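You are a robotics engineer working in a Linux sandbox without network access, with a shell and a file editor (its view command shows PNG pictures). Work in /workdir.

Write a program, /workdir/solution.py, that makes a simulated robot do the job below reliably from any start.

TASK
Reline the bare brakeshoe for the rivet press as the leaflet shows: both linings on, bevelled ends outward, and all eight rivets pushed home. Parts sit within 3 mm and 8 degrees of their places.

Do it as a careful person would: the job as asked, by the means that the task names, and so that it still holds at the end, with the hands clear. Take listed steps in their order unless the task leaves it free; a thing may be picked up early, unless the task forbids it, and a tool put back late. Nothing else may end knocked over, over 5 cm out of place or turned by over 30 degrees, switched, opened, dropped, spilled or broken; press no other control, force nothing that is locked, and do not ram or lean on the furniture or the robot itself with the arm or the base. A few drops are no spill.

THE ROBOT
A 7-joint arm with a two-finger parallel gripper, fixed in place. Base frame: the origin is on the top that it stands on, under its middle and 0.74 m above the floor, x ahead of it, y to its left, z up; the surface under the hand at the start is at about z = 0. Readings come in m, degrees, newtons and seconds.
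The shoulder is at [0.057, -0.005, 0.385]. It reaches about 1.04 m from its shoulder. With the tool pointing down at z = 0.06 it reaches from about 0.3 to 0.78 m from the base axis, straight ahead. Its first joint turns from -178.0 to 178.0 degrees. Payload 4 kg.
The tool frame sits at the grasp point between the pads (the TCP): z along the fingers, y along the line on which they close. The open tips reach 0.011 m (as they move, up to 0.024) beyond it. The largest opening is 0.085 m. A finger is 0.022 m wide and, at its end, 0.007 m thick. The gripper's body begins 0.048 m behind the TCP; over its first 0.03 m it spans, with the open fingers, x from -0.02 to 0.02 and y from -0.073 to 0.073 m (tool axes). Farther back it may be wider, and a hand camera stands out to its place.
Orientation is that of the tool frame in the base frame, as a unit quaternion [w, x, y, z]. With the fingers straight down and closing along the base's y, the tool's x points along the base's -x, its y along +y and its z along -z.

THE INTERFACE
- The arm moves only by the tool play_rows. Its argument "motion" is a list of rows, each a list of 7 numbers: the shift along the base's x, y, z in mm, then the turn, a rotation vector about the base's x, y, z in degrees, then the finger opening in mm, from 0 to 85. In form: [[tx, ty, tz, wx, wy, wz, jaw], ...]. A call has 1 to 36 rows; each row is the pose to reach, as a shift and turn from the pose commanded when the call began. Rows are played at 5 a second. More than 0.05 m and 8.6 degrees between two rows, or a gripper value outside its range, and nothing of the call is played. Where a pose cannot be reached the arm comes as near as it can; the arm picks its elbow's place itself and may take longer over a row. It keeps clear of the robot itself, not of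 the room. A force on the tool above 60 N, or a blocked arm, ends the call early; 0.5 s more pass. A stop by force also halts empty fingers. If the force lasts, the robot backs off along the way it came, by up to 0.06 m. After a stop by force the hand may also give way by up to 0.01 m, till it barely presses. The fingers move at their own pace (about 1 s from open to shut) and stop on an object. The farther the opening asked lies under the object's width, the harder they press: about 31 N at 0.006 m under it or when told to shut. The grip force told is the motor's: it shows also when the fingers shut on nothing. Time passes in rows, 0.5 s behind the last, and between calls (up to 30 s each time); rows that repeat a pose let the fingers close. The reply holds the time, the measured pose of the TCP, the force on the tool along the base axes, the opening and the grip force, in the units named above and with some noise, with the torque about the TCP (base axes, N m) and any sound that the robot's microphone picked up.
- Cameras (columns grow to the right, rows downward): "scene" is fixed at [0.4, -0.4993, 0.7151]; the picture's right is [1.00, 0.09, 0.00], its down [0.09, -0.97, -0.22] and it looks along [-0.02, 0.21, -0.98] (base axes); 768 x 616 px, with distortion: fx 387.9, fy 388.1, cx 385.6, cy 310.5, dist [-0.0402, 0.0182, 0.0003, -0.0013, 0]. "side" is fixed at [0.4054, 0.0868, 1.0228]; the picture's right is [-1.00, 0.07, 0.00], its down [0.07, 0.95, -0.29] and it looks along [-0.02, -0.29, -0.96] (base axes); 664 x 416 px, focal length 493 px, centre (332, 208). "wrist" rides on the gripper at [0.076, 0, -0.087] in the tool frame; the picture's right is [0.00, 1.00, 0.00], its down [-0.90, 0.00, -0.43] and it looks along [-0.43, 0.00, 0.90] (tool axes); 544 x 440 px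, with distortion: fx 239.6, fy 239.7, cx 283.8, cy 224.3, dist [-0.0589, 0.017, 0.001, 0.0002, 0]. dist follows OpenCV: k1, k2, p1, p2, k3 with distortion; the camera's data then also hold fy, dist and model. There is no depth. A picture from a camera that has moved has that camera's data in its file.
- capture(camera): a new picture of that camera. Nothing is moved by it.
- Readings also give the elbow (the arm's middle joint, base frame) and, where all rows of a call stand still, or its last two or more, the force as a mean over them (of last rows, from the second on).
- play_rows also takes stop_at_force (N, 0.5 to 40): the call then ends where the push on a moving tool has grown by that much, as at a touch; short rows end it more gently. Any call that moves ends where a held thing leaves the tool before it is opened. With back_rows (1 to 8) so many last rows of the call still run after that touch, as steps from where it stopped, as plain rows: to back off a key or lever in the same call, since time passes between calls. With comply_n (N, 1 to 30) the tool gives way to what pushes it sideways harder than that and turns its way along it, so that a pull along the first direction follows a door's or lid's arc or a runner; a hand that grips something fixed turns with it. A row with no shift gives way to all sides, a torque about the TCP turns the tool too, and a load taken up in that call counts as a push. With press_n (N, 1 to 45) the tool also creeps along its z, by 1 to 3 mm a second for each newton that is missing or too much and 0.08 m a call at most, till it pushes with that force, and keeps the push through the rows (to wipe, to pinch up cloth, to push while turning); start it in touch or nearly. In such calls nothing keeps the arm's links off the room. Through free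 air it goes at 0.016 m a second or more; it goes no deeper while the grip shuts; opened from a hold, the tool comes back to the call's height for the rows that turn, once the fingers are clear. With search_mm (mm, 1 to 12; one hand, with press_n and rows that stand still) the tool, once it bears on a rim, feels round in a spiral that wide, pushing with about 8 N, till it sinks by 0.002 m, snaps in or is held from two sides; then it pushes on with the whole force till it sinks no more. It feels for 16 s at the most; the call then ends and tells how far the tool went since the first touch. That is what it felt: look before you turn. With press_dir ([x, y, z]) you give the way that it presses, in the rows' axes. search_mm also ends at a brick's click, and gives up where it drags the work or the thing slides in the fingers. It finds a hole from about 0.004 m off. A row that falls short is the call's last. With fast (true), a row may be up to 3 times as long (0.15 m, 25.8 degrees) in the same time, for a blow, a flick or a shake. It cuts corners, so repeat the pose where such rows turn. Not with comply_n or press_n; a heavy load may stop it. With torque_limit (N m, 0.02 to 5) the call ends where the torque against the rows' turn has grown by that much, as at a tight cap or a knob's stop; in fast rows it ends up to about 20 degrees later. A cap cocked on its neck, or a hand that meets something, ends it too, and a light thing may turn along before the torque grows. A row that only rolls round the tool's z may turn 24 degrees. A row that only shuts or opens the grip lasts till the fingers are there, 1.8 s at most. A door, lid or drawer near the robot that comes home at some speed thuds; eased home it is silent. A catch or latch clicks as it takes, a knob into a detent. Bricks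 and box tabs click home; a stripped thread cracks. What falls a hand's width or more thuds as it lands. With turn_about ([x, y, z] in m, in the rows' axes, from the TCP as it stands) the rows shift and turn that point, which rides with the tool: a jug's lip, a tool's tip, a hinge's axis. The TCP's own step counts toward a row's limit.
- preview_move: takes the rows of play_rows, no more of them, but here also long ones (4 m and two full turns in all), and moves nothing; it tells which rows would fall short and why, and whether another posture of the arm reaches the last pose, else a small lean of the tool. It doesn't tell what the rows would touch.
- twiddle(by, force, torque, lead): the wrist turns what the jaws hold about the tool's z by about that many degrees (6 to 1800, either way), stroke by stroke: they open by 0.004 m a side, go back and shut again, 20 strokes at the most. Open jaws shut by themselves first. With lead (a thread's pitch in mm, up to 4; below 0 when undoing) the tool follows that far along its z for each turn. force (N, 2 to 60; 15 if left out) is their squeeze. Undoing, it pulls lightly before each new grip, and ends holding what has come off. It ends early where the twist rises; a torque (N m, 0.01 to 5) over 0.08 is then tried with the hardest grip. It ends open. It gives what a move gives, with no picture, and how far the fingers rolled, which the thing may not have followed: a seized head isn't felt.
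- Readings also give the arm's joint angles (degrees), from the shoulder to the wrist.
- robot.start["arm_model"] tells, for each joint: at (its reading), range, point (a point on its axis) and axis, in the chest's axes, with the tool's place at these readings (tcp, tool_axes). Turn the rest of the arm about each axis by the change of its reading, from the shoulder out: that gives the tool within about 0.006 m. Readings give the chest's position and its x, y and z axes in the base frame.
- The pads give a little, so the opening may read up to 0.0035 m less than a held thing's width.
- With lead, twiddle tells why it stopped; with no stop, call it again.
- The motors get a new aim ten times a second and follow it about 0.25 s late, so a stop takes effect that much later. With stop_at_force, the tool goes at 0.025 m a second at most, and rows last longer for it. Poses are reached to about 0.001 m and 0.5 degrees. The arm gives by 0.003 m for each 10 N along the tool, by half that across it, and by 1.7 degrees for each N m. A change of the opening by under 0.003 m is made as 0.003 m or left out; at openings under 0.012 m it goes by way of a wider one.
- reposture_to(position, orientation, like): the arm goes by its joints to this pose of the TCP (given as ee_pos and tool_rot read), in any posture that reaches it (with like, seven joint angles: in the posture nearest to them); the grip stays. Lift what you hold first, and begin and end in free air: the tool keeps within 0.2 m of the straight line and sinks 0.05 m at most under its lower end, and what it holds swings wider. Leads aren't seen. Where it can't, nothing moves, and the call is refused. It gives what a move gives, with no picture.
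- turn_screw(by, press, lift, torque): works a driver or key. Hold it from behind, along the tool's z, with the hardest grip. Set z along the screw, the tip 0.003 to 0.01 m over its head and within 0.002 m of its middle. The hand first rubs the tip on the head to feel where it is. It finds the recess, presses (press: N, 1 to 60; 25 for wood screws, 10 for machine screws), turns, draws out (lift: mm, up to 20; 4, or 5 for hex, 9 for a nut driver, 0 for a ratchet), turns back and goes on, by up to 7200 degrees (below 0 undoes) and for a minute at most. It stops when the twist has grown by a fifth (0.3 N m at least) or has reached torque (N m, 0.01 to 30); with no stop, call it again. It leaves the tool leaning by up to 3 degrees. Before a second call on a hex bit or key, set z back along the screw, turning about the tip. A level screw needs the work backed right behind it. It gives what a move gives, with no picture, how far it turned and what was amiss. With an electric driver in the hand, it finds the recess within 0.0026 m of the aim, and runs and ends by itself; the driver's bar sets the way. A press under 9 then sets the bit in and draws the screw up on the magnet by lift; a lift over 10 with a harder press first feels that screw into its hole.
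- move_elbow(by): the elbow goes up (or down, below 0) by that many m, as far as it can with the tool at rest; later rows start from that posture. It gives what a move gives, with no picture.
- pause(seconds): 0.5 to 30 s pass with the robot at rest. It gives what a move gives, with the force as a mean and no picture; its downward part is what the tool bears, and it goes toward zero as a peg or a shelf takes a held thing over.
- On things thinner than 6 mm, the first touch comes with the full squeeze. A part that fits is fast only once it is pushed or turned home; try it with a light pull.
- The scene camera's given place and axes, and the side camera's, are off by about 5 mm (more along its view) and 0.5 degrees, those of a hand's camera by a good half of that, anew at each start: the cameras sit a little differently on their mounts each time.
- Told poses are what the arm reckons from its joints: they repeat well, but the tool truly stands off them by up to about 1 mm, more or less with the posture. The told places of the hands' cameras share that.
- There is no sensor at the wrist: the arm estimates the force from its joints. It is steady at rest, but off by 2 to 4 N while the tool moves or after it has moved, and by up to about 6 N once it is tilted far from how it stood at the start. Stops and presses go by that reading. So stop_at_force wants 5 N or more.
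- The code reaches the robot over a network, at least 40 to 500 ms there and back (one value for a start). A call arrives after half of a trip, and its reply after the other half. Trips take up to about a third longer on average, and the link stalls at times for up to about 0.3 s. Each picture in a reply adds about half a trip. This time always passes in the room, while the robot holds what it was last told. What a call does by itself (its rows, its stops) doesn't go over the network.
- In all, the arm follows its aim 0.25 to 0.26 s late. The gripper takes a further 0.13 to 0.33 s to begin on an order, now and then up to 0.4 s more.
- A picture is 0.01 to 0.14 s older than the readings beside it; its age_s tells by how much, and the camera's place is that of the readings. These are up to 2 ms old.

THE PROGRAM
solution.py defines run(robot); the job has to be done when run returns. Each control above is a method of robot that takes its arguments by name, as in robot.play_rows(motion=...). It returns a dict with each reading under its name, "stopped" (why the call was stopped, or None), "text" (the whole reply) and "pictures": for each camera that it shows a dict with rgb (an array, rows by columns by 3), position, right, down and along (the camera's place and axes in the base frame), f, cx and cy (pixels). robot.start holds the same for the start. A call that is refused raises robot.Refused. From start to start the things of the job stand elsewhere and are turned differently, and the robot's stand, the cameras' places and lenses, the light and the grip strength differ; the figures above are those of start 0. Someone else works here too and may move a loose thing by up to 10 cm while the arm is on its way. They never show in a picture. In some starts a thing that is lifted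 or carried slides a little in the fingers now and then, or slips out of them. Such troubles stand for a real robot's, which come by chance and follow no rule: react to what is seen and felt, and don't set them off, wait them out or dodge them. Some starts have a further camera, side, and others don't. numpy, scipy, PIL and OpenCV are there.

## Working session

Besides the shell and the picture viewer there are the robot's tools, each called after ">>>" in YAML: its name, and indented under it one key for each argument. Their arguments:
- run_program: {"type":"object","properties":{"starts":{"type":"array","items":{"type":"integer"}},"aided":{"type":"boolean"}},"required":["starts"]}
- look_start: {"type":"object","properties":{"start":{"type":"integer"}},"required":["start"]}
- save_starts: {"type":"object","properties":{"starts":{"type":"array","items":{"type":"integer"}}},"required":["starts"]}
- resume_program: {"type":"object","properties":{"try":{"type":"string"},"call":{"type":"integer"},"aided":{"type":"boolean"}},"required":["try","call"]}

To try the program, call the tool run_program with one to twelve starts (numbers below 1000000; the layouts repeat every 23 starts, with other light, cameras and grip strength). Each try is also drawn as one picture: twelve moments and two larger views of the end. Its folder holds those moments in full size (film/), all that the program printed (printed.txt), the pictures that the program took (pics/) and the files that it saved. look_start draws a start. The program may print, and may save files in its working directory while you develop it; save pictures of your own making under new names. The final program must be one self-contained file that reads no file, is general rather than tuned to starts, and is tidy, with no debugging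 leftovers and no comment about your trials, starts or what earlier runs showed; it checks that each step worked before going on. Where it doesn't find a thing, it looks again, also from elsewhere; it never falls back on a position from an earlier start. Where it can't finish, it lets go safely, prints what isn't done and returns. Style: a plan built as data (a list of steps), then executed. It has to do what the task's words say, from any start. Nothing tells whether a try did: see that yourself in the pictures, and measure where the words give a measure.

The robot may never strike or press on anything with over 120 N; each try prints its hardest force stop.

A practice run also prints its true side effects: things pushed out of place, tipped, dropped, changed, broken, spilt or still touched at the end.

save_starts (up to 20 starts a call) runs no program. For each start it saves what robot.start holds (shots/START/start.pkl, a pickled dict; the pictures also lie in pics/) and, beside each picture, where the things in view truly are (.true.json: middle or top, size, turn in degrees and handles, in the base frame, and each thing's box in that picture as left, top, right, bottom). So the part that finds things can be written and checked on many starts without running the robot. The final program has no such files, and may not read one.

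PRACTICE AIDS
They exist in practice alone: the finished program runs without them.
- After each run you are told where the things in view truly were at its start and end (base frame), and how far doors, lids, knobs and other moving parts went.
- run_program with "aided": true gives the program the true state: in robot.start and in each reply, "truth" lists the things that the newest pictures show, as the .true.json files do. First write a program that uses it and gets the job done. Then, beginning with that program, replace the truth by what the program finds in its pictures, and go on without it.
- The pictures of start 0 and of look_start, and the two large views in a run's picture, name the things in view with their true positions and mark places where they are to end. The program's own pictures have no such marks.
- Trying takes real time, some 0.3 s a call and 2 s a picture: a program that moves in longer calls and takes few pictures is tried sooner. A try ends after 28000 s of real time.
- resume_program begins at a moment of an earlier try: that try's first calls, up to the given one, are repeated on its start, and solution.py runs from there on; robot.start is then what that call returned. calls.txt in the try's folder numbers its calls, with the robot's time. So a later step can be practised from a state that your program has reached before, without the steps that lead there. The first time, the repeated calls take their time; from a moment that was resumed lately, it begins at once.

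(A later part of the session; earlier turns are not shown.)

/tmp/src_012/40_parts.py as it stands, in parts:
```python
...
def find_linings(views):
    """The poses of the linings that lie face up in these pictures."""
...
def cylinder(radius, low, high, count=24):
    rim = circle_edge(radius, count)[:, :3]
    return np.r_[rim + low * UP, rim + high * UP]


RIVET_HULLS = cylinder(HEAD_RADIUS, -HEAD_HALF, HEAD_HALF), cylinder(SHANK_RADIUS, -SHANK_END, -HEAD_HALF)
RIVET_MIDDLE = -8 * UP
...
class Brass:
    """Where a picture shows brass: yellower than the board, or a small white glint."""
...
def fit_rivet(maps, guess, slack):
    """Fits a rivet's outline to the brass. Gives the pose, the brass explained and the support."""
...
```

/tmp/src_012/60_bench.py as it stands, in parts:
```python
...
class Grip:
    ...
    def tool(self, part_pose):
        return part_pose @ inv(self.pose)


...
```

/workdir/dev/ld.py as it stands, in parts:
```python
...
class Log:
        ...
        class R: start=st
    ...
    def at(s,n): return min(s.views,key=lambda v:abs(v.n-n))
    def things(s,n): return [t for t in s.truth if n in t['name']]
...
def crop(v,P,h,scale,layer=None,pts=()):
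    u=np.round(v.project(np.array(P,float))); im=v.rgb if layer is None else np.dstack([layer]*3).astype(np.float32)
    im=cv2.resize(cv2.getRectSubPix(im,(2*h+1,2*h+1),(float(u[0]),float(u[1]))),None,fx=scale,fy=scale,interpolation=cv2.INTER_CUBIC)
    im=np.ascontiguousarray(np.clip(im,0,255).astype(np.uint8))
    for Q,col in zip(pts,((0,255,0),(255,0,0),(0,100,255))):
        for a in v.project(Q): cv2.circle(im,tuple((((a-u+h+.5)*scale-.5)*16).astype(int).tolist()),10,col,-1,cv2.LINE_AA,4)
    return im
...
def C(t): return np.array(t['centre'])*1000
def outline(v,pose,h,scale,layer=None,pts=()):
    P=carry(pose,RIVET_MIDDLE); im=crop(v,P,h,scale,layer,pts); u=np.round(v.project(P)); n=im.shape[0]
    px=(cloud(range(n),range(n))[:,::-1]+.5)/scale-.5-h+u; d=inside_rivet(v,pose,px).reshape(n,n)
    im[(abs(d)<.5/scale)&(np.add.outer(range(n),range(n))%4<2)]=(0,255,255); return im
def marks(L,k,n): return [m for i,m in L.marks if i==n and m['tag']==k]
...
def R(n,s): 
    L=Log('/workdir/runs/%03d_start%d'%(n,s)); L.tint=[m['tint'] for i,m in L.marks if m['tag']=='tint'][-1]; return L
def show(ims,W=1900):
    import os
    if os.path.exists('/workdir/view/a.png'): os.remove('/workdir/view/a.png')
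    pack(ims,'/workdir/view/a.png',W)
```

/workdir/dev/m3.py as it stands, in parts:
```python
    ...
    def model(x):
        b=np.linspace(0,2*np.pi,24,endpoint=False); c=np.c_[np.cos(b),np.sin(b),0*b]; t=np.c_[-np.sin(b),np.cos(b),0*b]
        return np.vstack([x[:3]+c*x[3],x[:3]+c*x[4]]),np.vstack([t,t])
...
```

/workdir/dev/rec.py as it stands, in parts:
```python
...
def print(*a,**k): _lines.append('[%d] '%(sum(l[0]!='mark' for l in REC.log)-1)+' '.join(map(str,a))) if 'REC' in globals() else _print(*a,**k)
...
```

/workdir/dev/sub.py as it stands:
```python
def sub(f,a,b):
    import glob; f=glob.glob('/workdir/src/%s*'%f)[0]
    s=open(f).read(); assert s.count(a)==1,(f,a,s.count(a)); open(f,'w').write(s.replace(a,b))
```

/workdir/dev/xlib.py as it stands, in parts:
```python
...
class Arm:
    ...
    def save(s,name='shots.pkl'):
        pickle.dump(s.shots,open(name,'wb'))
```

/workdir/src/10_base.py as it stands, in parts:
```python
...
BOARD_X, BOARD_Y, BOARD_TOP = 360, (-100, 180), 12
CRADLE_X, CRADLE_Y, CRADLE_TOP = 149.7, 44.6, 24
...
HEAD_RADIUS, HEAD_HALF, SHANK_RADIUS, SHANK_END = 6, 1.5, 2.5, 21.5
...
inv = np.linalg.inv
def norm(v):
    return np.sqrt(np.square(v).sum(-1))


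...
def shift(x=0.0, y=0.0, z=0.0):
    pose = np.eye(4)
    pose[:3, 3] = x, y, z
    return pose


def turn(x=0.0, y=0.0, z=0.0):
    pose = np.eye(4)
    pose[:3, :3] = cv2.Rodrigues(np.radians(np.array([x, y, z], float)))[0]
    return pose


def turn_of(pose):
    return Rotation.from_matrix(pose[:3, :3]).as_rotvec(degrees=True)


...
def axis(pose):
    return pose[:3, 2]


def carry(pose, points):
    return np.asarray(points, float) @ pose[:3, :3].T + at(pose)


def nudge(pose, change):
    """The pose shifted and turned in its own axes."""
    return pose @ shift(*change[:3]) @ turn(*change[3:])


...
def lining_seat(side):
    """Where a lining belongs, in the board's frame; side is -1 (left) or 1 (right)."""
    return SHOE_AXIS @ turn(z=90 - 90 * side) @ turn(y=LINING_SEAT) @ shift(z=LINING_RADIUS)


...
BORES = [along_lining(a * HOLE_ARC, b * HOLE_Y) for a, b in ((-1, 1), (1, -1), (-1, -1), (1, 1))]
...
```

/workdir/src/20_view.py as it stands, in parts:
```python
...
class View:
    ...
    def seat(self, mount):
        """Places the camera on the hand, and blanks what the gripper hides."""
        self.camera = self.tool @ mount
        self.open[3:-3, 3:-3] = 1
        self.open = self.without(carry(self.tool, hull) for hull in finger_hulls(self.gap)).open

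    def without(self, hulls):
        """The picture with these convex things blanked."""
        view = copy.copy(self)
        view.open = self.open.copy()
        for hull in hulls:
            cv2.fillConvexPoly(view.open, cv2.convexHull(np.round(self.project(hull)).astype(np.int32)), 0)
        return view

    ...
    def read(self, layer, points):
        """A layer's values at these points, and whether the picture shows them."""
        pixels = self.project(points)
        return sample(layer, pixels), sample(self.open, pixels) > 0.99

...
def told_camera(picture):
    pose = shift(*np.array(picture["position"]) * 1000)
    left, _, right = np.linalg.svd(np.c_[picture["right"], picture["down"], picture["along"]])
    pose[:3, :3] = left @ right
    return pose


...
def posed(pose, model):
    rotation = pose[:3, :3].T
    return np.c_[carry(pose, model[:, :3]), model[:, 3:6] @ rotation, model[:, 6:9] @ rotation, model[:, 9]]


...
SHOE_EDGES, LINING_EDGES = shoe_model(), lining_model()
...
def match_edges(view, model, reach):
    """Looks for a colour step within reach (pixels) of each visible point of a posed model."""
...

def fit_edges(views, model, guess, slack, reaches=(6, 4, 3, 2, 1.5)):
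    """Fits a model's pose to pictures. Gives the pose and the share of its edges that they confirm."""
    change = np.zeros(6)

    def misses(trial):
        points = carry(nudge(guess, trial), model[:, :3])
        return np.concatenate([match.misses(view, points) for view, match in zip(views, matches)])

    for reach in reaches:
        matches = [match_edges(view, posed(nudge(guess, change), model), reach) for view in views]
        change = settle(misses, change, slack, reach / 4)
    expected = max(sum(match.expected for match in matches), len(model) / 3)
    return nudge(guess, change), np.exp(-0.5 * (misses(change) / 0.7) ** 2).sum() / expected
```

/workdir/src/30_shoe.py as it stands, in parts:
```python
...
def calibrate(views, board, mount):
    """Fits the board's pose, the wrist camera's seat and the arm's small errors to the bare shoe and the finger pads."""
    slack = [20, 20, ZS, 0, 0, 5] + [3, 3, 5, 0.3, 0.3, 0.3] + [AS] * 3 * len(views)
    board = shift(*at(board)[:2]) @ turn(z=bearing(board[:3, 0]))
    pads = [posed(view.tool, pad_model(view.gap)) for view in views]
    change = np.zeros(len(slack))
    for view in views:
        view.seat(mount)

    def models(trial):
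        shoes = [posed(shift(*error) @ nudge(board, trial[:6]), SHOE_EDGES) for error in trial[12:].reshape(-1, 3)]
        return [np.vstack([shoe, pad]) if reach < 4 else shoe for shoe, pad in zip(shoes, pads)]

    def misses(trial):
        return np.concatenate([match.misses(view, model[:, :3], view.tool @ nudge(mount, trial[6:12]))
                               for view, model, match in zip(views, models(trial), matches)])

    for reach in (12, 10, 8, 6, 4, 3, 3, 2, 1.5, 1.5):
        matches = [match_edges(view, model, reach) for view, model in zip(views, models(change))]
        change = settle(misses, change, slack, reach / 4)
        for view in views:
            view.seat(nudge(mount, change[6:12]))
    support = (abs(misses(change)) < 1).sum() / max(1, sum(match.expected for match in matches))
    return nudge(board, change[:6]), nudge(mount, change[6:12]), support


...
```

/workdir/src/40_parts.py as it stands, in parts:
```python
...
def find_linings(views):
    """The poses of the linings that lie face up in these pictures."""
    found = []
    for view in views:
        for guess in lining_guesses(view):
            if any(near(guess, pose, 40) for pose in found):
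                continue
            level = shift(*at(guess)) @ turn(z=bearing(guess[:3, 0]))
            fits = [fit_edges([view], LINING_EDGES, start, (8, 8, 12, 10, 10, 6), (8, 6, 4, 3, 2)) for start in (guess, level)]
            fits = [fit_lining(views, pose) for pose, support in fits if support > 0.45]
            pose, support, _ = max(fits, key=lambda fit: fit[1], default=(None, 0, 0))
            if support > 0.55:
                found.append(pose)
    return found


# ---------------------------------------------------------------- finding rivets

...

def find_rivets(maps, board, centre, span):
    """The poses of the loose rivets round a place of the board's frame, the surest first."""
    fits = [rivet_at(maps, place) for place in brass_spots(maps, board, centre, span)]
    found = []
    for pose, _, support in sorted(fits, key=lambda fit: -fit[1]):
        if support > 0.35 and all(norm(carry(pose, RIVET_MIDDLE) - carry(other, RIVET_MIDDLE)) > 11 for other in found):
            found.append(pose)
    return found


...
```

```bash
cd /workdir && export OMP_NUM_THREADS=1; cat > /tmp/a.py <<'E'
exec(open('/workdir/dev/ld.py').read())
for r,s in ((11,3),(12,3),(12,12)):
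    L=R(r,s); cs=[c for c in L.log if c[0]!='mark']; print(r,s)
    for v in [v for v in L.views if v.tool is not None][1:6]:
        res=inv(v.tool@L.arm.told_mount)@told_camera(cs[v.n][2]['pictures']['wrist']); c=inv(L.board)@v.camera
        nm,kw,rr=cs[v.n-1]; M=np.array(kw.get('motion',[[0]*7]*4))
        print('   ',v.n,at(c).round(),axis(c),at(res),turn_of(res),nm,len(M),norm(np.diff(M[-4:,:3],axis=0)).round(),np.round(rr['joint angles']))
E
python /tmp/a.py
```

```text
11 3
    7 [ -1.  18. 362.] [ 0.1   0.09 -0.99] [0.2  0.85 0.25] [-0.1  -0.13 -0.03] play_rows 8 [23. 23.  0.] [ 24.  24.  -8. 111. -16.  53. 119.]
    10 [-109.   -2.  268.] [ 0.5   0.03 -0.87] [0.84 1.41 0.66] [-0.1  -0.06  0.09] play_rows 8 [16. 16.  0.] [ 66.  31.  16. 113. -10.  43.  55.]
    13 [ -1.  65. 259.] [-0.   -0.5  -0.87] [ 1.35  0.16 -0.06] [-0.14  0.16  0.12] play_rows 16 [3. 3. 0.] [ 81.  31.  40. 124. -37.  40. -15.]
    16 [ 65.  39. 273.] [-0.33 -0.26 -0.91] [ 1.4  -0.69 -0.44] [-0.13  0.1   0.15] play_rows 10 [2. 2. 0.] [ 94.  38.  58. 122. -43.  49. -67.]
    19 [ -2. -18. 279.] [-0.   -0.08 -1.  ] [1.61 0.03 0.  ] [-0.19  0.13  0.12] play_rows 11 [6. 6. 0.] [128.  43.  67. 138. -54.  24. -20.]
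12 3
    7 [ -0.  20. 362.] [ 0.22  0.21 -0.95] [0.11 0.49 0.25] [-0.14 -0.07  0.09] play_rows 9 [22.  0.  0.] [ 32.  21.  -4. 111.  -7.  52. 109.]
    10 [-109.   -2.  268.] [ 0.5   0.04 -0.87] [0.66 1.25 0.43] [-0.13  0.04  0.04] play_rows 9 [20.  0.  0.] [ 63.  31.  10. 113.  -6.  42.  49.]
    13 [ -2.  64. 259.] [ 0.   -0.5  -0.87] [1.82 0.01 0.13] [-0.19  0.11  0.11] play_rows 17 [3. 0. 0.] [ 77.  30.  33. 123. -32.  39. -21.]
    16 [ 65.  37. 273.] [-0.33 -0.27 -0.91] [ 1.08 -0.43 -0.36] [0.04 0.12 0.18] play_rows 11 [2. 0. 0.] [ 90.  35.  52. 122. -39.  46. -71.]
    19 [ -2. -19. 279.] [ 0.   -0.25 -0.97] [ 1.7   0.49 -0.03] [-0.25  0.1   0.13] play_rows 12 [8. 0. 0.] [ 84.  23.  11. 134.  16.  21. -88.]
12 12
    7 [ -7.  10. 358.] [ 0.23  0.2  -0.95] [-0.01 -0.44 -0.67] [-0.1   0.12  0.03] play_rows 9 [29.  0.  0.] [ 40.  20.   5. 112. -11.  52. 111.]
    10 [-111.   -1.  267.] [ 0.5   0.03 -0.87] [-0.33 -0.29 -0.44] [0.05 0.01 0.  ] play_rows 9 [18.  0.  0.] [ 68.  31.  17. 112. -12.  44.  56.]
    13 [ -8.  69. 258.] [ 0.   -0.51 -0.86] [-1.56 -0.03 -0.23] [ 0.   -0.03 -0.03] play_rows 17 [3. 0. 0.] [ 82.  32.  41. 122. -37.  42. -16.]
    16 [ 60.  44. 272.] [-0.32 -0.27 -0.91] [-1.14  0.24 -0.13] [-0.06 -0.03 -0.06] play_rows 11 [2. 0. 0.] [ 94.  39.  60. 121. -44.  51. -66.]
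    19 [ -8. -13. 279.] [ 0.   -0.26 -0.97] [-1.4  -0.15 -0.21] [ 0.06 -0.03 -0.04] play_rows 12 [8. 0. 0.] [ 86.  23.  13. 133.  13.  22. -86.]
```

```bash
cd /workdir && export OMP_NUM_THREADS=1; python - <<'E'
exec(open('/workdir/dev/sub.py').read())
sub(30,'ZS, 0, 0, 5]','0.7, 0, 0, 5]'); sub(30,'[AS]','[0.3]')
E
cat > /tmp/a.py <<'E'
exec(open('/workdir/dev/ld.py').read())
np.set_printoptions(precision=1)
ims=[]
for r,s in ((12,3),(12,12),(12,8),(12,2),(11,0)):
    L=R(r,s); seen=set()
    for n,m in L.marks:
        if m['tag']=='riv' and m['who']=='refit_held' and n not in seen:
            seen.add(n); v=L.at(n); out=[]; sup=[]
            for g in (False,True):
                B=Brass(v,L.tint,g); p,gain,su=fit_rivet([B],m['guess'],(3,1,0,.2,0,0)); out.append('%s %.2f'%(at(inv(m['guess'])@p)[:2],su)); sup.append(su)
            if min(sup)<.72:
                print(s,n,*out)
                if len(ims)<36: ims+=[outline(v,m['guess'],35,3),crop(v,carry(m['guess'],RIVET_MIDDLE),35,3,Brass(v,L.tint,False).share*255),crop(v,carry(m['guess'],RIVET_MIDDLE),35,3,B.share*255)]
show(ims,1930)
E
python /tmp/a.py
```

```text
3 98 [-0.8  0.4] 0.84 [2.1 0.3] 0.48
3 220 [-0.4  0.2] 0.17 [-5.7 -0. ] 0.09
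12 78 [-1.3  0. ] 0.28 [2.1 0.1] 0.46
12 83 [-0.  0.] 0.31 [2.8 0.1] 0.45
12 88 [0. 0.] 0.49 [2.  0.1] 0.35
12 93 [-0. -0.] 0.40 [2.4 0. ] 0.38
12 98 [-0.  0.] 0.38 [2.5 0.1] 0.40
12 103 [0.2 0. ] 0.47 [2.4 0.1] 0.34
12 123 [-1.6 -0.2] 0.81 [ 0.7 -0.1] 0.59
12 144 [-0.5 -0.5] 0.61 [-0.5 -0.5] 0.64
12 191 [ 1.1 -0.1] 0.49 [ 1.1 -0.1] 0.49
8 129 [-0.1  0.1] 0.83 [2.4 0.2] 0.43
8 193 [-0.5  0. ] 0.65 [-0.5  0. ] 0.65
8 292 [-1.3 -0.4] -0.14 [ 2.4 -0.1] 0.46
8 347 [0.6 0.1] 0.83 [0.6 0.1] 0.65
8 352 [ 0.1 -0.4] 0.81 [ 0.4 -0.3] 0.69
8 357 [ 0.2 -0.3] 0.78 [ 0.3 -0.3] 0.61
8 362 [ 0.1 -0. ] 0.78 [-0. -0.] 0.60
8 367 [-0.1  0. ] 0.75 [-0.1  0.1] 0.57
8 372 [0. 0.] 0.77 [0. 0.] 0.59
8 377 [0. 0.] 0.73 [0.1 0. ] 0.59
8 382 [ 0.3 -0.1] 0.79 [ 0.4 -0.1] 0.64
8 387 [-0.  0.] 0.75 [-0.1  0. ] 0.64
8 392 [0. 0.] 0.76 [0.1 0.1] 0.62
8 397 [0.1 0. ] 0.76 [0.1 0. ] 0.64
8 402 [-0.   0.1] 0.72 [-0.   0.1] 0.62
2 78 [0.5 0.5] 0.75 [2.9 0.4] 0.35
2 98 [-0.1 -0.1] 0.61 [2.7 0. ] 0.42
2 138 [-1.8  0.5] 0.68 [-1.8  0.5] 0.40
0 197 [2.  0.3] 0.92 [2.1 0.3] 0.49
```

View /workdir/view/a.png

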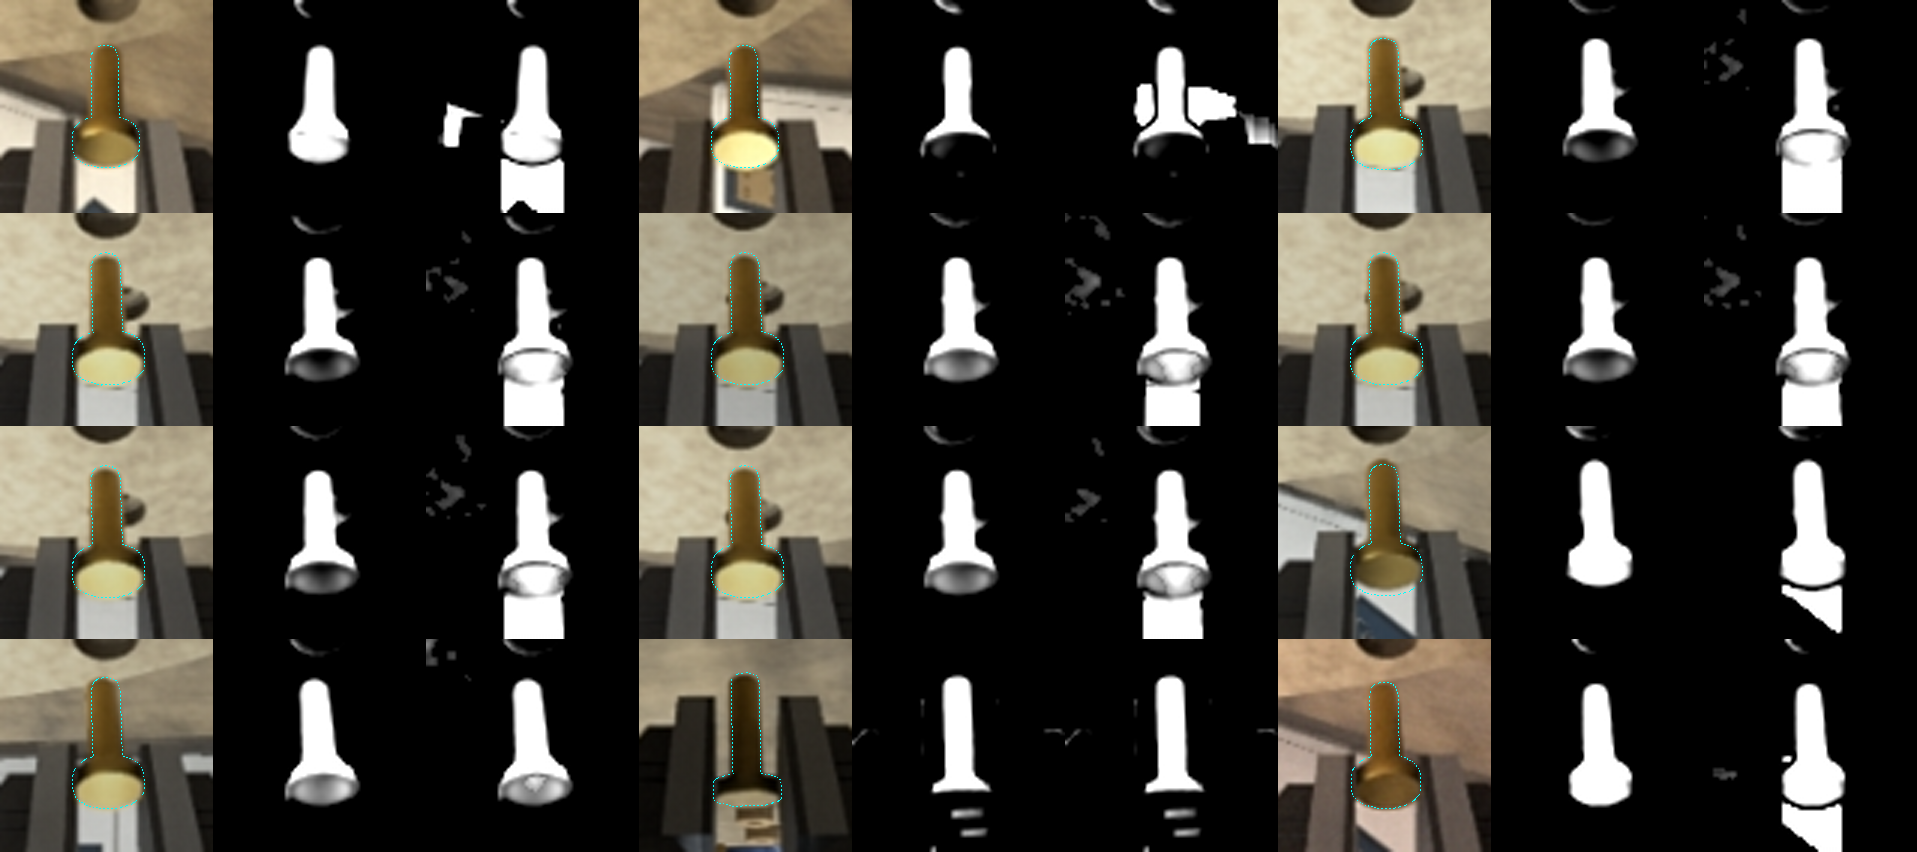

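```bash
cd /workdir && export OMP_NUM_THREADS=1; cat > /tmp/a.py <<'E'
exec(open('/workdir/dev/ld.py').read())
np.set_printoptions(precision=1)
rows=[]
for r,s in ((12,3),(12,12),(12,8),(12,2),(11,0)):
    L=R(r,s); seen=set(); last=0
    for n,m in L.marks:
        if m['tag']=='riv' and m['who']=='refit_held' and n not in seen:
            seen.add(n); v=L.at(n); g=m['guess']
            if n-last<7: last=n; continue
            last=n
            tip=lambda p: carry(inv(g)@p,(0,0,-SHANK_END))[:2]
            p,_,s0=fit_rivet([Brass(v,L.tint,False)],g,(3,1,0,.2,0,0))
            q=g
            for k in range(2):
                B=Brass(v.without([carry(q,cylinder(HEAD_RADIUS+.5,HEAD_HALF,HEAD_HALF+4))]),L.tint,False); q,_,s1=fit_rivet([B],g,(3,1,0,2,0,0))
            w,_,s2=fit_rivet([B],g,(3,1,0,2,5,0))
            rows.append([s,n,*tip(p),s0*10,*tip(q),s1*10,turn_of(inv(g)@q)[0],*tip(w),turn_of(inv(g)@w)[1],s2*10])
rows=np.array(rows); print(rows); good=rows[:,4]>7; d=rows[good,5:7]-rows[good,2:4]; print(d.mean(0),d.std(0), rows[good].mean(0))
E
python /tmp/a.py
```

```text
[[  3.   78.    0.4  -0.1   7.7   0.8  -0.2  10.5  -0.9   0.6  -0.2   0.8  10.6]
 [  3.   98.   -0.8   0.4   8.4   0.4   0.5  10.4   0.8   0.4   0.5  -0.   10.4]
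 [  3.  170.   -0.1   0.2   9.7   0.2   0.2  10.5   0.    0.1   0.2   0.3  10.5]
 [  3.  220.   -0.4   0.2   1.7   1.2   0.2   9.9   0.1   0.7   0.2   2.1  10. ]
 [  3.  270.    0.8   0.1   9.1   1.4  -0.1  10.3  -1.7   1.3  -0.1   0.4  10.4]
 [  3.  290.    0.2   0.4   9.5   0.7   0.5  10.4   0.6   0.8   0.5  -0.2  10.4]
 [  3.  310.   -0.4   0.1   9.3   0.2   0.   10.4  -0.3  -0.    0.    1.2  10.5]
 [  3.  354.   -0.4   0.3   8.8   0.5   0.3  10.    0.5   0.7   0.3  -1.2  10. ]
 [  3.  374.   -0.9  -0.    9.4  -0.4  -0.   10.3   0.    0.1  -0.   -2.   10.2]
 [  3.  394.    0.1  -0.4   9.4   0.6  -0.7  10.3  -2.1   0.2  -0.7   1.5  10.4]
 [ 12.   78.   -1.3  -0.    2.8   0.1  -0.1  10.   -0.8   0.3  -0.1  -0.9  10. ]
 [ 12.  123.   -1.6  -0.2   8.1  -0.6  -0.4  10.2  -1.5  -0.9  -0.4   1.4  10.3]
 [ 12.  144.   -0.5  -0.6   6.1   0.8  -0.8  10.4  -2.4   0.7  -0.8   0.6  10.4]
 [ 12.  191.    1.1  -0.1   4.9   2.5  -0.2   9.4  -0.5   1.8  -0.2   2.8   9.5]
 [ 12.  219.   -1.5   0.1   8.6  -0.6   0.    9.9  -0.8  -0.2   0.   -1.9   9.9]
 [ 12.  309.    0.2   0.2  10.    0.4   0.1  10.5  -0.5   0.3   0.1   0.5  10.5]
 [ 12.  329.   -0.4   0.    9.4  -0.1  -0.1  10.6  -0.9  -0.1  -0.1  -0.2  10.6]
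 [ 12.  349.   -1.2   0.1  10.1  -1.2  -0.   10.4  -0.8  -1.2  -0.   -0.2  10.4]
 [ 12.  369.    0.2  -0.4   8.7   1.   -0.7   9.7  -2.5   0.3  -0.7   2.8   9.9]
 [  8.  109.    0.    0.    8.4   0.7  -0.2  10.   -1.6   0.5  -0.2   0.6  10. ]
 [  8.  129.   -0.1   0.    8.3   1.1  -0.2  10.2  -1.8   0.7  -0.2   1.4  10.2]
 [  8.  173.   -0.2   0.3   8.6   0.8   0.1  10.5  -0.7   0.7   0.1   0.5  10.5]
 [  8.  193.   -0.5  -0.    6.5   0.2  -0.1   7.1  -1.   -0.1  -0.1   1.2   7.1]
 [  8.  292.   -1.3  -0.4  -1.4   1.   -0.4   8.9  -1.8   0.8  -0.5   0.8   8.8]
 [  8.  347.    0.6   0.1   8.3   0.9  -0.3   9.3  -2.5   1.3  -0.3  -1.5   9.3]
 [  8.  497.    0.9   0.    8.8   1.5  -0.2  10.3  -1.6   1.5  -0.2   0.2  10.3]
 [  8.  517.   -0.4   0.6   8.4   0.6   0.7   9.6   1.2   0.5   0.7   0.5   9.6]
 [  8.  537.   -1.3   0.3   8.9  -0.5   0.2  10.3  -0.3  -0.5   0.2   0.1  10.3]
 [  8.  557.   -0.5   0.3   8.1   0.3   0.2   9.5  -0.5   0.3   0.2   0.2   9.5]
 [  2.   78.    0.5   0.5   7.5   1.6   0.4   9.9   0.1   1.4   0.4   0.6  10. ]
 [  2.   98.   -0.1  -0.1   6.1   1.4  -0.2   9.1  -1.    0.9  -0.2   2.1   9.2]
 [  2.  118.    0.8  -0.1   7.6   2.1  -0.3  10.2  -1.8   1.4  -0.3   2.9  10.4]
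 [  2.  138.   -1.8   0.5   6.8  -0.6  -0.    7.3  -2.1   0.1  -0.1  -5.3   7.8]
 [  0.   77.    1.7  -0.1   9.4   2.4  -0.3  10.3  -1.4   2.4  -0.3  -0.   10.3]
 [  0.  104.    2.8   0.    8.3   3.9   0.    9.5  -0.2   2.9   0.    3.5   9.8]
 [  0.  126.    2.   -0.8   9.3   2.8  -1.   10.2  -2.    2.5  -1.    1.4  10.3]
 [  0.  153.    2.1   0.    9.6   2.6  -0.   10.3  -0.4   2.3  -0.    1.5  10.4]
 [  0.  197.    2.    0.3   9.2   2.7   0.3  10.    0.4   2.8   0.3  -0.8  10. ]
 [  0.  217.    3.    0.6   8.9   3.6   0.7   9.8   0.7   3.2   0.7   1.5   9.8]
 [  0.  237.    2.2   0.5   9.7   2.6   0.6  10.4   1.1   2.5   0.6   0.3  10.5]
 [  0.  267.    2.3   0.8   9.1   2.9   1.    9.9   1.9   2.5   1.    1.5   9.9]]
[ 0.7 -0.1] [0.3 0.1] [  5.1 256.8   0.4   0.1   8.9   1.1   0.   10.1  -0.6   0.9   0.    0.5  10.2]
```

```bash
cd /workdir && export OMP_NUM_THREADS=1; cat > dev/t13.py <<'E'
# aiming error at the first hover of each insertion, in the rivet's frame
exec(open('/workdir/dev/ld.py').read())
np.set_printoptions(precision=1)
rows=[]
for r,s in eval(sys.argv[1]):
    L=R(r,s); seen=set(); last=0; sh=L.things('brakeshoe')[0]; TB=shift(*C(sh)[:2])@turn(z=sh['yaw']); ncal=[n for n,m in L.marks if m['tag']=='cal'][0]
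    B,mount,_=calibrate([v for v in L.views if v.tool is not None and 4<v.n<=ncal],L.board,L.arm.told_mount); dz=at(B)-at(L.board)
    for n,m in L.marks:
        if m['tag']=='step': step=m['text'].split()
        if m['tag']=='riv' and m['who']=='refit_held' and n not in seen and marks(L,'lin',n):
            seen.add(n); v=L.at(n); v.seat(mount); g=m['guess']@shift(z=dz[2])
            if n-last<7: last=n; continue
            last=n; side=1 if step[-1]=='right' else -1; bore=BORES[int(step[2])-1]
            lin=fit_edges([v],LINING_EDGES,B@lining_seat(side),(3,3,1.5,.5,.5,1),(5,4,3,2,1.5))[0]
            p=fit_rivet([Brass(v,L.tint,False)],g,(3,1,0,.2,0,0))[0]; q=g
            for k in range(2): q=fit_rivet([Brass(v.without([carry(q,cylinder(HEAD_RADIUS+.5,HEAD_HALF,HEAD_HALF+4))]),L.tint,False)],g,(3,1,0,2,0,0))[0]
            t=min((t for t in v.truth if 'rivet' in t['name']),key=lambda t:norm(C(t)-at(g))); Rg=g[:3,:3]
            eb=(at(lin@bore)-at(TB@lining_seat(side)@bore))@Rg; e0=(carry(p,(0,0,-10))-C(t))@Rg; e1=(carry(q,(0,0,-10))-C(t))@Rg
            rows.append([s,n,*eb,*e0,*e1])
rows=np.array(rows); print(rows); np.set_printoptions(precision=2)
for e in (rows[:,2:5],rows[:,2:5]-rows[:,5:8],rows[:,2:5]-rows[:,8:11]): print(np.median(e,0),e.std(0))
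E
python dev/t13.py "((12,3),(12,12),(12,8),(12,2),(11,0))"
```

```text
[[  3.   78.   -0.1  -0.2   0.2   1.7  -0.7  -0.6   2.1  -0.6  -0.6]
 [  3.   98.   -1.8   0.8   0.9  -0.6   0.2   0.1   0.8   0.1   0.1]
 [  3.  170.   -1.5   0.6   0.6   0.5  -0.3  -0.    0.9  -0.4  -0. ]
 [  3.  270.    0.6  -0.2   0.6  -1.3  -0.2   0.4  -0.5  -0.2   0.4]
 [  3.  290.    0.1  -0.1   0.6  -0.7   0.4   0.8  -0.2   0.3   0.8]
 [  3.  310.    0.   -0.6   0.6  -0.1  -0.1   0.8   0.6  -0.1   0.8]
 [  3.  354.   -0.8  -0.6   0.4  -1.1   0.3   0.7  -0.2   0.3   0.7]
 [  3.  374.   -0.8   0.4   0.6  -1.1  -0.3   1.2  -0.5  -0.3   1.2]
 [  3.  394.   -0.3   0.3   0.6   1.1   0.3  -0.4   1.6   0.4  -0.4]
 [ 12.   78.    0.3   0.9  -0.6  -2.4   0.7   1.   -0.9   0.8   1. ]
 [ 12.  123.   -0.4   1.5   0.2  -1.4   0.6   0.8  -0.3   0.8   0.8]
 [ 12.  144.    0.2   1.6  -0.4  -1.5   0.9   0.8  -0.1   1.1   0.8]
 [ 12.  219.   -0.2  -1.7   0.1  -2.3  -0.2   1.9  -1.3  -0.1   1.9]
 [ 12.  309.   -0.7   1.3  -0.3   0.9   1.   -0.5   1.2   1.   -0.5]
 [ 12.  329.   -0.1   1.   -0.5  -0.3   1.3  -0.1   0.1   1.3  -0.1]
 [ 12.  349.   -1.7   0.7  -0.6  -1.5   0.2   0.1  -1.5   0.2   0.1]
 [ 12.  369.    0.2   1.7  -0.6   0.1   1.1  -0.4   0.9   1.3  -0.4]
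 [  8.  109.   -0.8  -0.6  -0.3   0.   -0.1   0.4   0.7   0.    0.4]
 [  8.  129.   -0.9   0.2  -0.1  -0.1  -0.1  -0.5   1.1   0.   -0.5]
 [  8.  173.   -1.1  -0.5  -0.2  -0.4   0.1  -0.6   0.7   0.1  -0.6]
 [  8.  193.   -1.1  -0.1  -0.4  -0.7   0.    0.2   0.    0.1   0.2]
 [  8.  347.   -1.1  -0.4  -0.3   0.3  -0.5  -0.4   0.8  -0.3  -0.4]
 [  8.  497.   -0.9  -1.4   0.1  -0.7  -0.3   0.1   0.1  -0.2   0.1]
 [  8.  517.    0.9  -0.6   0.5  -1.9   0.1   2.   -0.8  -0.    2. ]
 [  8.  537.   -1.3   0.4   2.3  -2.6   0.1   1.6  -1.7   0.1   1.6]
 [  8.  557.    0.7  -0.    0.4  -0.9  -0.3   1.8  -0.   -0.3   1.8]
 [  2.   78.   -0.   -0.5   0.3  -0.6   0.1   1.9   0.6   0.1   1.9]
 [  2.   98.   -0.3  -0.3   0.1  -1.3  -0.8   1.6   0.2  -0.6   1.6]
 [  2.  118.   -0.3  -0.5   0.6   0.3  -0.4  -0.2   1.8  -0.3  -0.2]
 [  2.  138.   -1.7   0.1   0.5  -1.3  -0.2   0.8   0.   -0.2   0.8]
 [  0.   77.    0.3  -0.5   0.2  -0.9  -0.5   1.4  -0.   -0.4   1.4]
 [  0.  104.    0.2  -0.8   0.4   0.1   0.    0.1   1.2   0.    0.1]
 [  0.  126.    0.2  -0.9  -0.1  -1.3  -0.4   1.   -0.4  -0.3   1.1]
 [  0.  153.   -0.2  -0.9   0.1   0.1   0.1   0.5   0.7   0.1   0.5]
 [  0.  197.   -1.    0.4   0.4  -0.5  -0.1   0.3   0.2  -0.1   0.3]
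 [  0.  217.   -0.3   0.4  -0.1   0.5  -0.8  -0.6   1.3  -0.8  -0.6]
 [  0.  237.   -1.4  -0.4   0.5  -0.4  -0.4  -0.6   0.2  -0.4  -0.6]
 [  0.  267.   -0.3  -0.3  -0.3  -1.2  -0.1   0.5  -0.5  -0.2   0.5]]
[-0.33 -0.14  0.2 ] [0.69 0.78 0.54]
[ 0.1   0.02 -0.23] [1.22 0.62 0.8 ]
[-0.67 -0.05 -0.23] [1.11 0.61 0.8 ]
```

```bash
cd /workdir && ls runs/012_start3 runs/012_start3/film | head -30; cat dev/t6.py; python - <<'E'
from PIL import Image
import glob
fs=sorted(glob.glob('/workdir/runs/012_start3/film/*'))
ims=[Image.open(f).convert('RGB') for f in fs[-3:]]
ims=[i.resize((i.width*480//i.height,480)) for i in ims]
M=Image.new('RGB',(sum(i.width for i in ims),480)); x=0
for i in ims: M.paste(i,(x,0)); x+=i.width
M.save('/workdir/view/a.png')
E
```

```text
runs/012_start3:
calls.txt
film
film.png
log.pkl
notes.txt
pics
printed.txt
solution.py

runs/012_start3/film:
00_0s.png
01_34s.png
02_59s.png
03_97s.png
04_140s.png
05_180s.png
06_256s.png
07_316s.png
08_441s.png
09_610s.png
10_677s.png
11_787s.png
# plan on the true layouts
exec(open('dev/ld.py').read())
import json
L=Log(SURV[1]); cloth=carry(inv(L.board),cloth_points(L.tagged('shoe')+L.tagged('survey'),L.board))
for n in map(int,sys.argv[1:]) if sys.argv[1:] else range(22):
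    T={}
    for f in glob.glob('shots/%d/pics/*.true.json'%n):
        j=json.load(open(f)); j=j if isinstance(j,list) else j.get('things')
        for t in j:
            if 'centre' in t: T[(t['name'],tuple(t['centre']))]=t
    T=list(T.values()); g=lambda k:[t for t in T if k in t['name']]
    s=g('brakeshoe')[0]; B=shift(*C(s)[:2])@turn(z=s['yaw'])
    lf=g('leaflet'); leaf=np.empty((0,3))
    if lf: leaf=carry(shift(*C(lf[0])[:2])@turn(z=lf[0]['yaw'])@shift(y=-95),np.r_[on_leaflet(np.linspace(-210,210,54),np.arange(0,60,8)),on_leaflet(np.linspace(-210,210,22),np.linspace(70,305,13))])
    parts=[Lining(shift(*C(t)[:2],33)@turn(z=t['yaw'])) for t in g('brake lin')]
    for t in g('rivet'):
        c=C(t); fl=floor_height(carry(inv(B),c)); parts.append(Rivet(standing((c[0],c[1],c[2]-11.5)) if t['tilt']<45 else lying((c[0],c[1],fl),t['yaw'])))
    out=[]; t0=time.time()
    for p in parts:
        S=Space(B,[leaf,carry(B,cloth)]+[carry(q.pose,q.body) for q in parts if q is not p and not(q.name=='lining' and p.name=='rivet')],[])
        sd=np.sign(carry(inv(B),at(p.pose))[0]); seat=B@lining_seat(sd)
        goal=(lambda grip:[seat]*(not grip.rough)) if p.name=='lining' else (lambda grip:spun(seat@BORES[1]@shift(z=SHANK_END-12))*bool(protrusion(grip)>10.5 and not grip.rough))
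        m=S.plan(p,goal,2)
        if not m and sys.argv[1:]:
            print(' picks',[(round(k.cost,1),round(np.degrees(np.arctan2(-k.grip.pose[0,2],-k.grip.pose[2,2])))) for k in S.picks(p)],len(S.free_spots(p)),at(p.pose),'yaw',wrap(bearing(axis(p.pose))-bearing(B[:3,0])))
            if p.name=='rivet':
                for grip in list(p.grips())[::2]: t=p.pose@inv(grip.pose); print('   ',strain(t),S.room(t,hand_boxes(23)).round(0))
                for k in S.picks(p)[:1]:
                    for q in p.stops(S.free_spots(p))[0].alike()[::4]: t=q@inv(k.grip.pose); print('     ',strain(t),S.room(t,hand_boxes(23)).round(0),np.round(plain_posture(t)))
            else:
                for grip in list(p.grips()):
                    t=p.pose@inv(grip.pose)
                    if norm(wrist_of(t))>250: print('   ',norm(wrist_of(t)).round(),norm(wrist_of(lifted(t,28))).round(),strain(t),S.room(t,hand_boxes(72)).round(0),np.round(plain_posture(t)))
        lam=np.degrees(np.arctan2(-m.grip.pose[0,2],-m.grip.pose[2,2])) if m else 0
        if not m or m.stop or m.cost>6 or (p.name=='rivet' and lam<15): out.append('%s%s%s:%s'%(p.name[0].upper(),'lr'[int(sd>0)],'' if p.name=='lining' or p.stands else '_','NONE%s'%carry(inv(B),at(p.pose)).round(0) if not m else '%.0f/%.0f%s'%(m.cost,lam,'' if m.stop is None else '*' if getattr(m.stop,'stands',1) else '**w%d'%m.grip.width)))
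    print(n,*out,'%.0fs'%(time.time()-t0))
```

View /workdir/view/a.png

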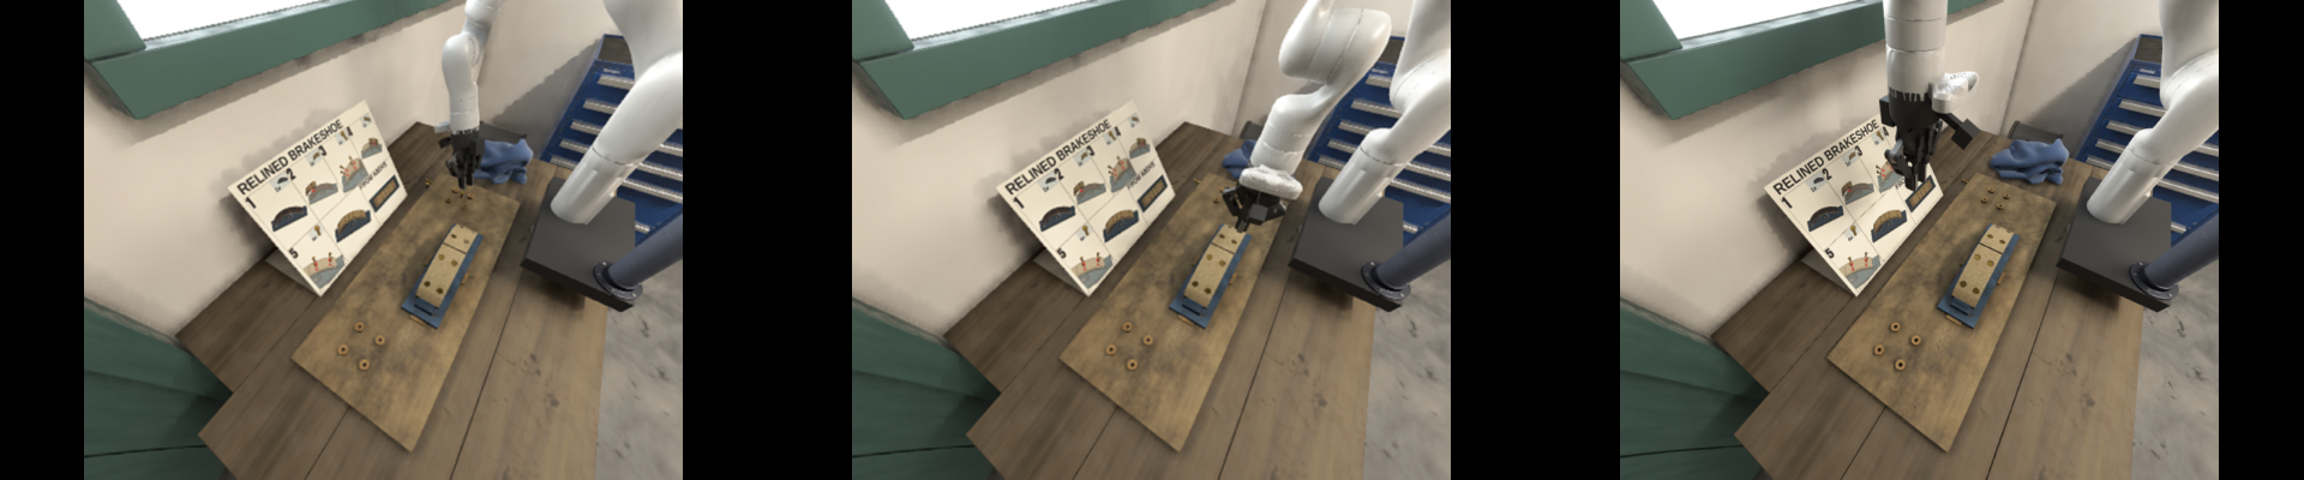

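```bash
cd /workdir && export OMP_NUM_THREADS=1; cat > /tmp/e.py <<'E'
exec(open('/workdir/dev/sub.py').read())
# support as a function of its own
sub(20,'''    expected = max(sum(match.expected for match in matches), len(model) / 3)
    return nudge(guess, change), np.exp(-0.5 * (misses(change) / 0.7) ** 2).sum() / expected
''','''    return nudge(guess, change), edge_support(views, posed(nudge(guess, change), model))
''')
sub(20,'''def fit_edges(views, model, guess, slack, reaches=(6, 4, 3, 2, 1.5)):
    """Fits a model's pose to pictures. Gives the pose and the share of its edges that they confirm."""
''','''def edge_support(views, model):
    """The share of a posed model's edges that the pictures confirm."""
    matches = [match_edges(view, model, 1.5) for view in views]
    misses = np.concatenate([match.misses(view, model[:, :3]) for view, match in zip(views, matches)])
    return np.exp(-0.5 * (misses / 0.7) ** 2).sum() / max(sum(match.expected for match in matches), len(model) / 3)


def fit_edges(views, model, guess, slack, reaches=(6, 4, 3, 2, 1.5)):
    """Fits a model's pose to pictures. Gives the pose and its support."""
''')
# rivets rest on a floor
sub(40,'''def find_rivets(''','''def grounded(pose, board):
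    """A rivet's pose, set down on the table, the board or the cradle plate if it is nearly there."""
    lowest = carry(inv(board) @ pose, np.vstack(RIVET_HULLS))[:, 2].min()
    drop = min((lowest - floor for floor in (0, BOARD_TOP, CRADLE_TOP)), key=abs)
    return shift(z=-drop) @ pose if abs(drop) < 5 else pose


def find_rivets(''')
sub(40,'''            found.append(pose)
    return found


def brass_in_bore''','''            found.append(grounded(pose, board))
    return found


def brass_in_bore''')
E
python /tmp/e.py; cat > /tmp/a.py <<'E'
exec(open('/workdir/dev/ld.py').read())
import json,collections
c=collections.Counter()
for f in glob.glob('/workdir/shots/*/pics/*scene*.true.json'):
    j=json.load(open(f)); j=j if isinstance(j,list) else j.get('things',j)
    for t in j:
        if 'rivet' in t['name'] or 'brake lin' in t['name']: c[t['name'],t['centre'][2],round(t['tilt']/10)*10]+=1
print(c)
H=[LINING_EDGES[LINING_EDGES[:,0]*s>0] for s in (-1,1)]
for r,s in ((12,8),(12,3),(12,2),(12,12),(11,0)):
    L=R(r,s); N=[int(l[1:l.index(']')]) for l in open('/workdir/runs/%03d_start%d/notes.txt'%(r,s)) if '>survey' in l][:4]; last=19
    for n in N:
        V=[v for v in L.views if max(last,n-13)<v.n<=n]; last=n
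        print(s,n,len(V),[(at(inv(L.board)@p).round().tolist(),[round(float(edge_support(V,posed(p,h))),2) for h in H]) for p in find_linings(V)])
E
python /tmp/a.py
```

```text
Counter({('lining rivet', 0.024, 0): 156, ('brake lining', 0.023, 0): 26, ('lining rivet', 0.012, 0): 20, ('brake lining', 0.017, 10): 12, ('lining rivet', 0.005, 80): 7, ('brake lining', 0.018, 10): 2, ('brake lining', 0.019, 0): 1, ('brake lining', 0.021, 10): 1, ('lining rivet', 0.017, 80): 1, ('brake lining', 0.019, 10): 1, ('brake lining', 0.021, 0): 1, ('brake lining', 0.022, 10): 1, ('brake lining', 0.02, 10): 1})
8 32 5 [([231.0, -29.0, 36.0], [0.87, 0.83])]
8 44 4 [([-295.0, -52.0, 34.0], [0.88, 0.85])]
8 70 4 [([-67.0, -5.0, 92.0], [0.88, 0.89])]
8 163 4 []
3 31 4 [([264.0, -35.0, 34.0], [0.81, 0.85])]
3 45 4 [([-232.0, -23.0, 34.0], [0.73, 0.67])]
3 118 4 [([-66.0, -1.0, 91.0], [0.8, 0.72])]
3 132 4 [([-66.0, -2.0, 91.0], [0.68, 0.69])]
2 31 4 [([264.0, -34.0, 37.0], [0.9, 0.91])]
2 45 4 [([-235.0, -80.0, 28.0], [0.84, 0.86])]
2 188 4 []
2 225 4 [([66.0, -1.0, 93.0], [0.8, 0.88]), ([-68.0, -0.0, 92.0], [0.78, 0.63])]
12 31 4 [([264.0, -33.0, 35.0], [0.88, 0.88])]
12 45 4 [([-283.0, -114.0, 28.0], [0.86, 0.91])]
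12 180 4 [([-68.0, 1.0, 91.0], [0.66, 0.87]), ([264.0, -35.0, 34.0], [0.88, 0.91])]
12 209 4 [([-68.0, 1.0, 92.0], [0.83, 0.81])]
0 31 4 [([265.0, -35.0, 35.0], [0.92, 0.93])]
0 43 4 [([-234.0, -107.0, 29.0], [0.97, 0.94])]
```

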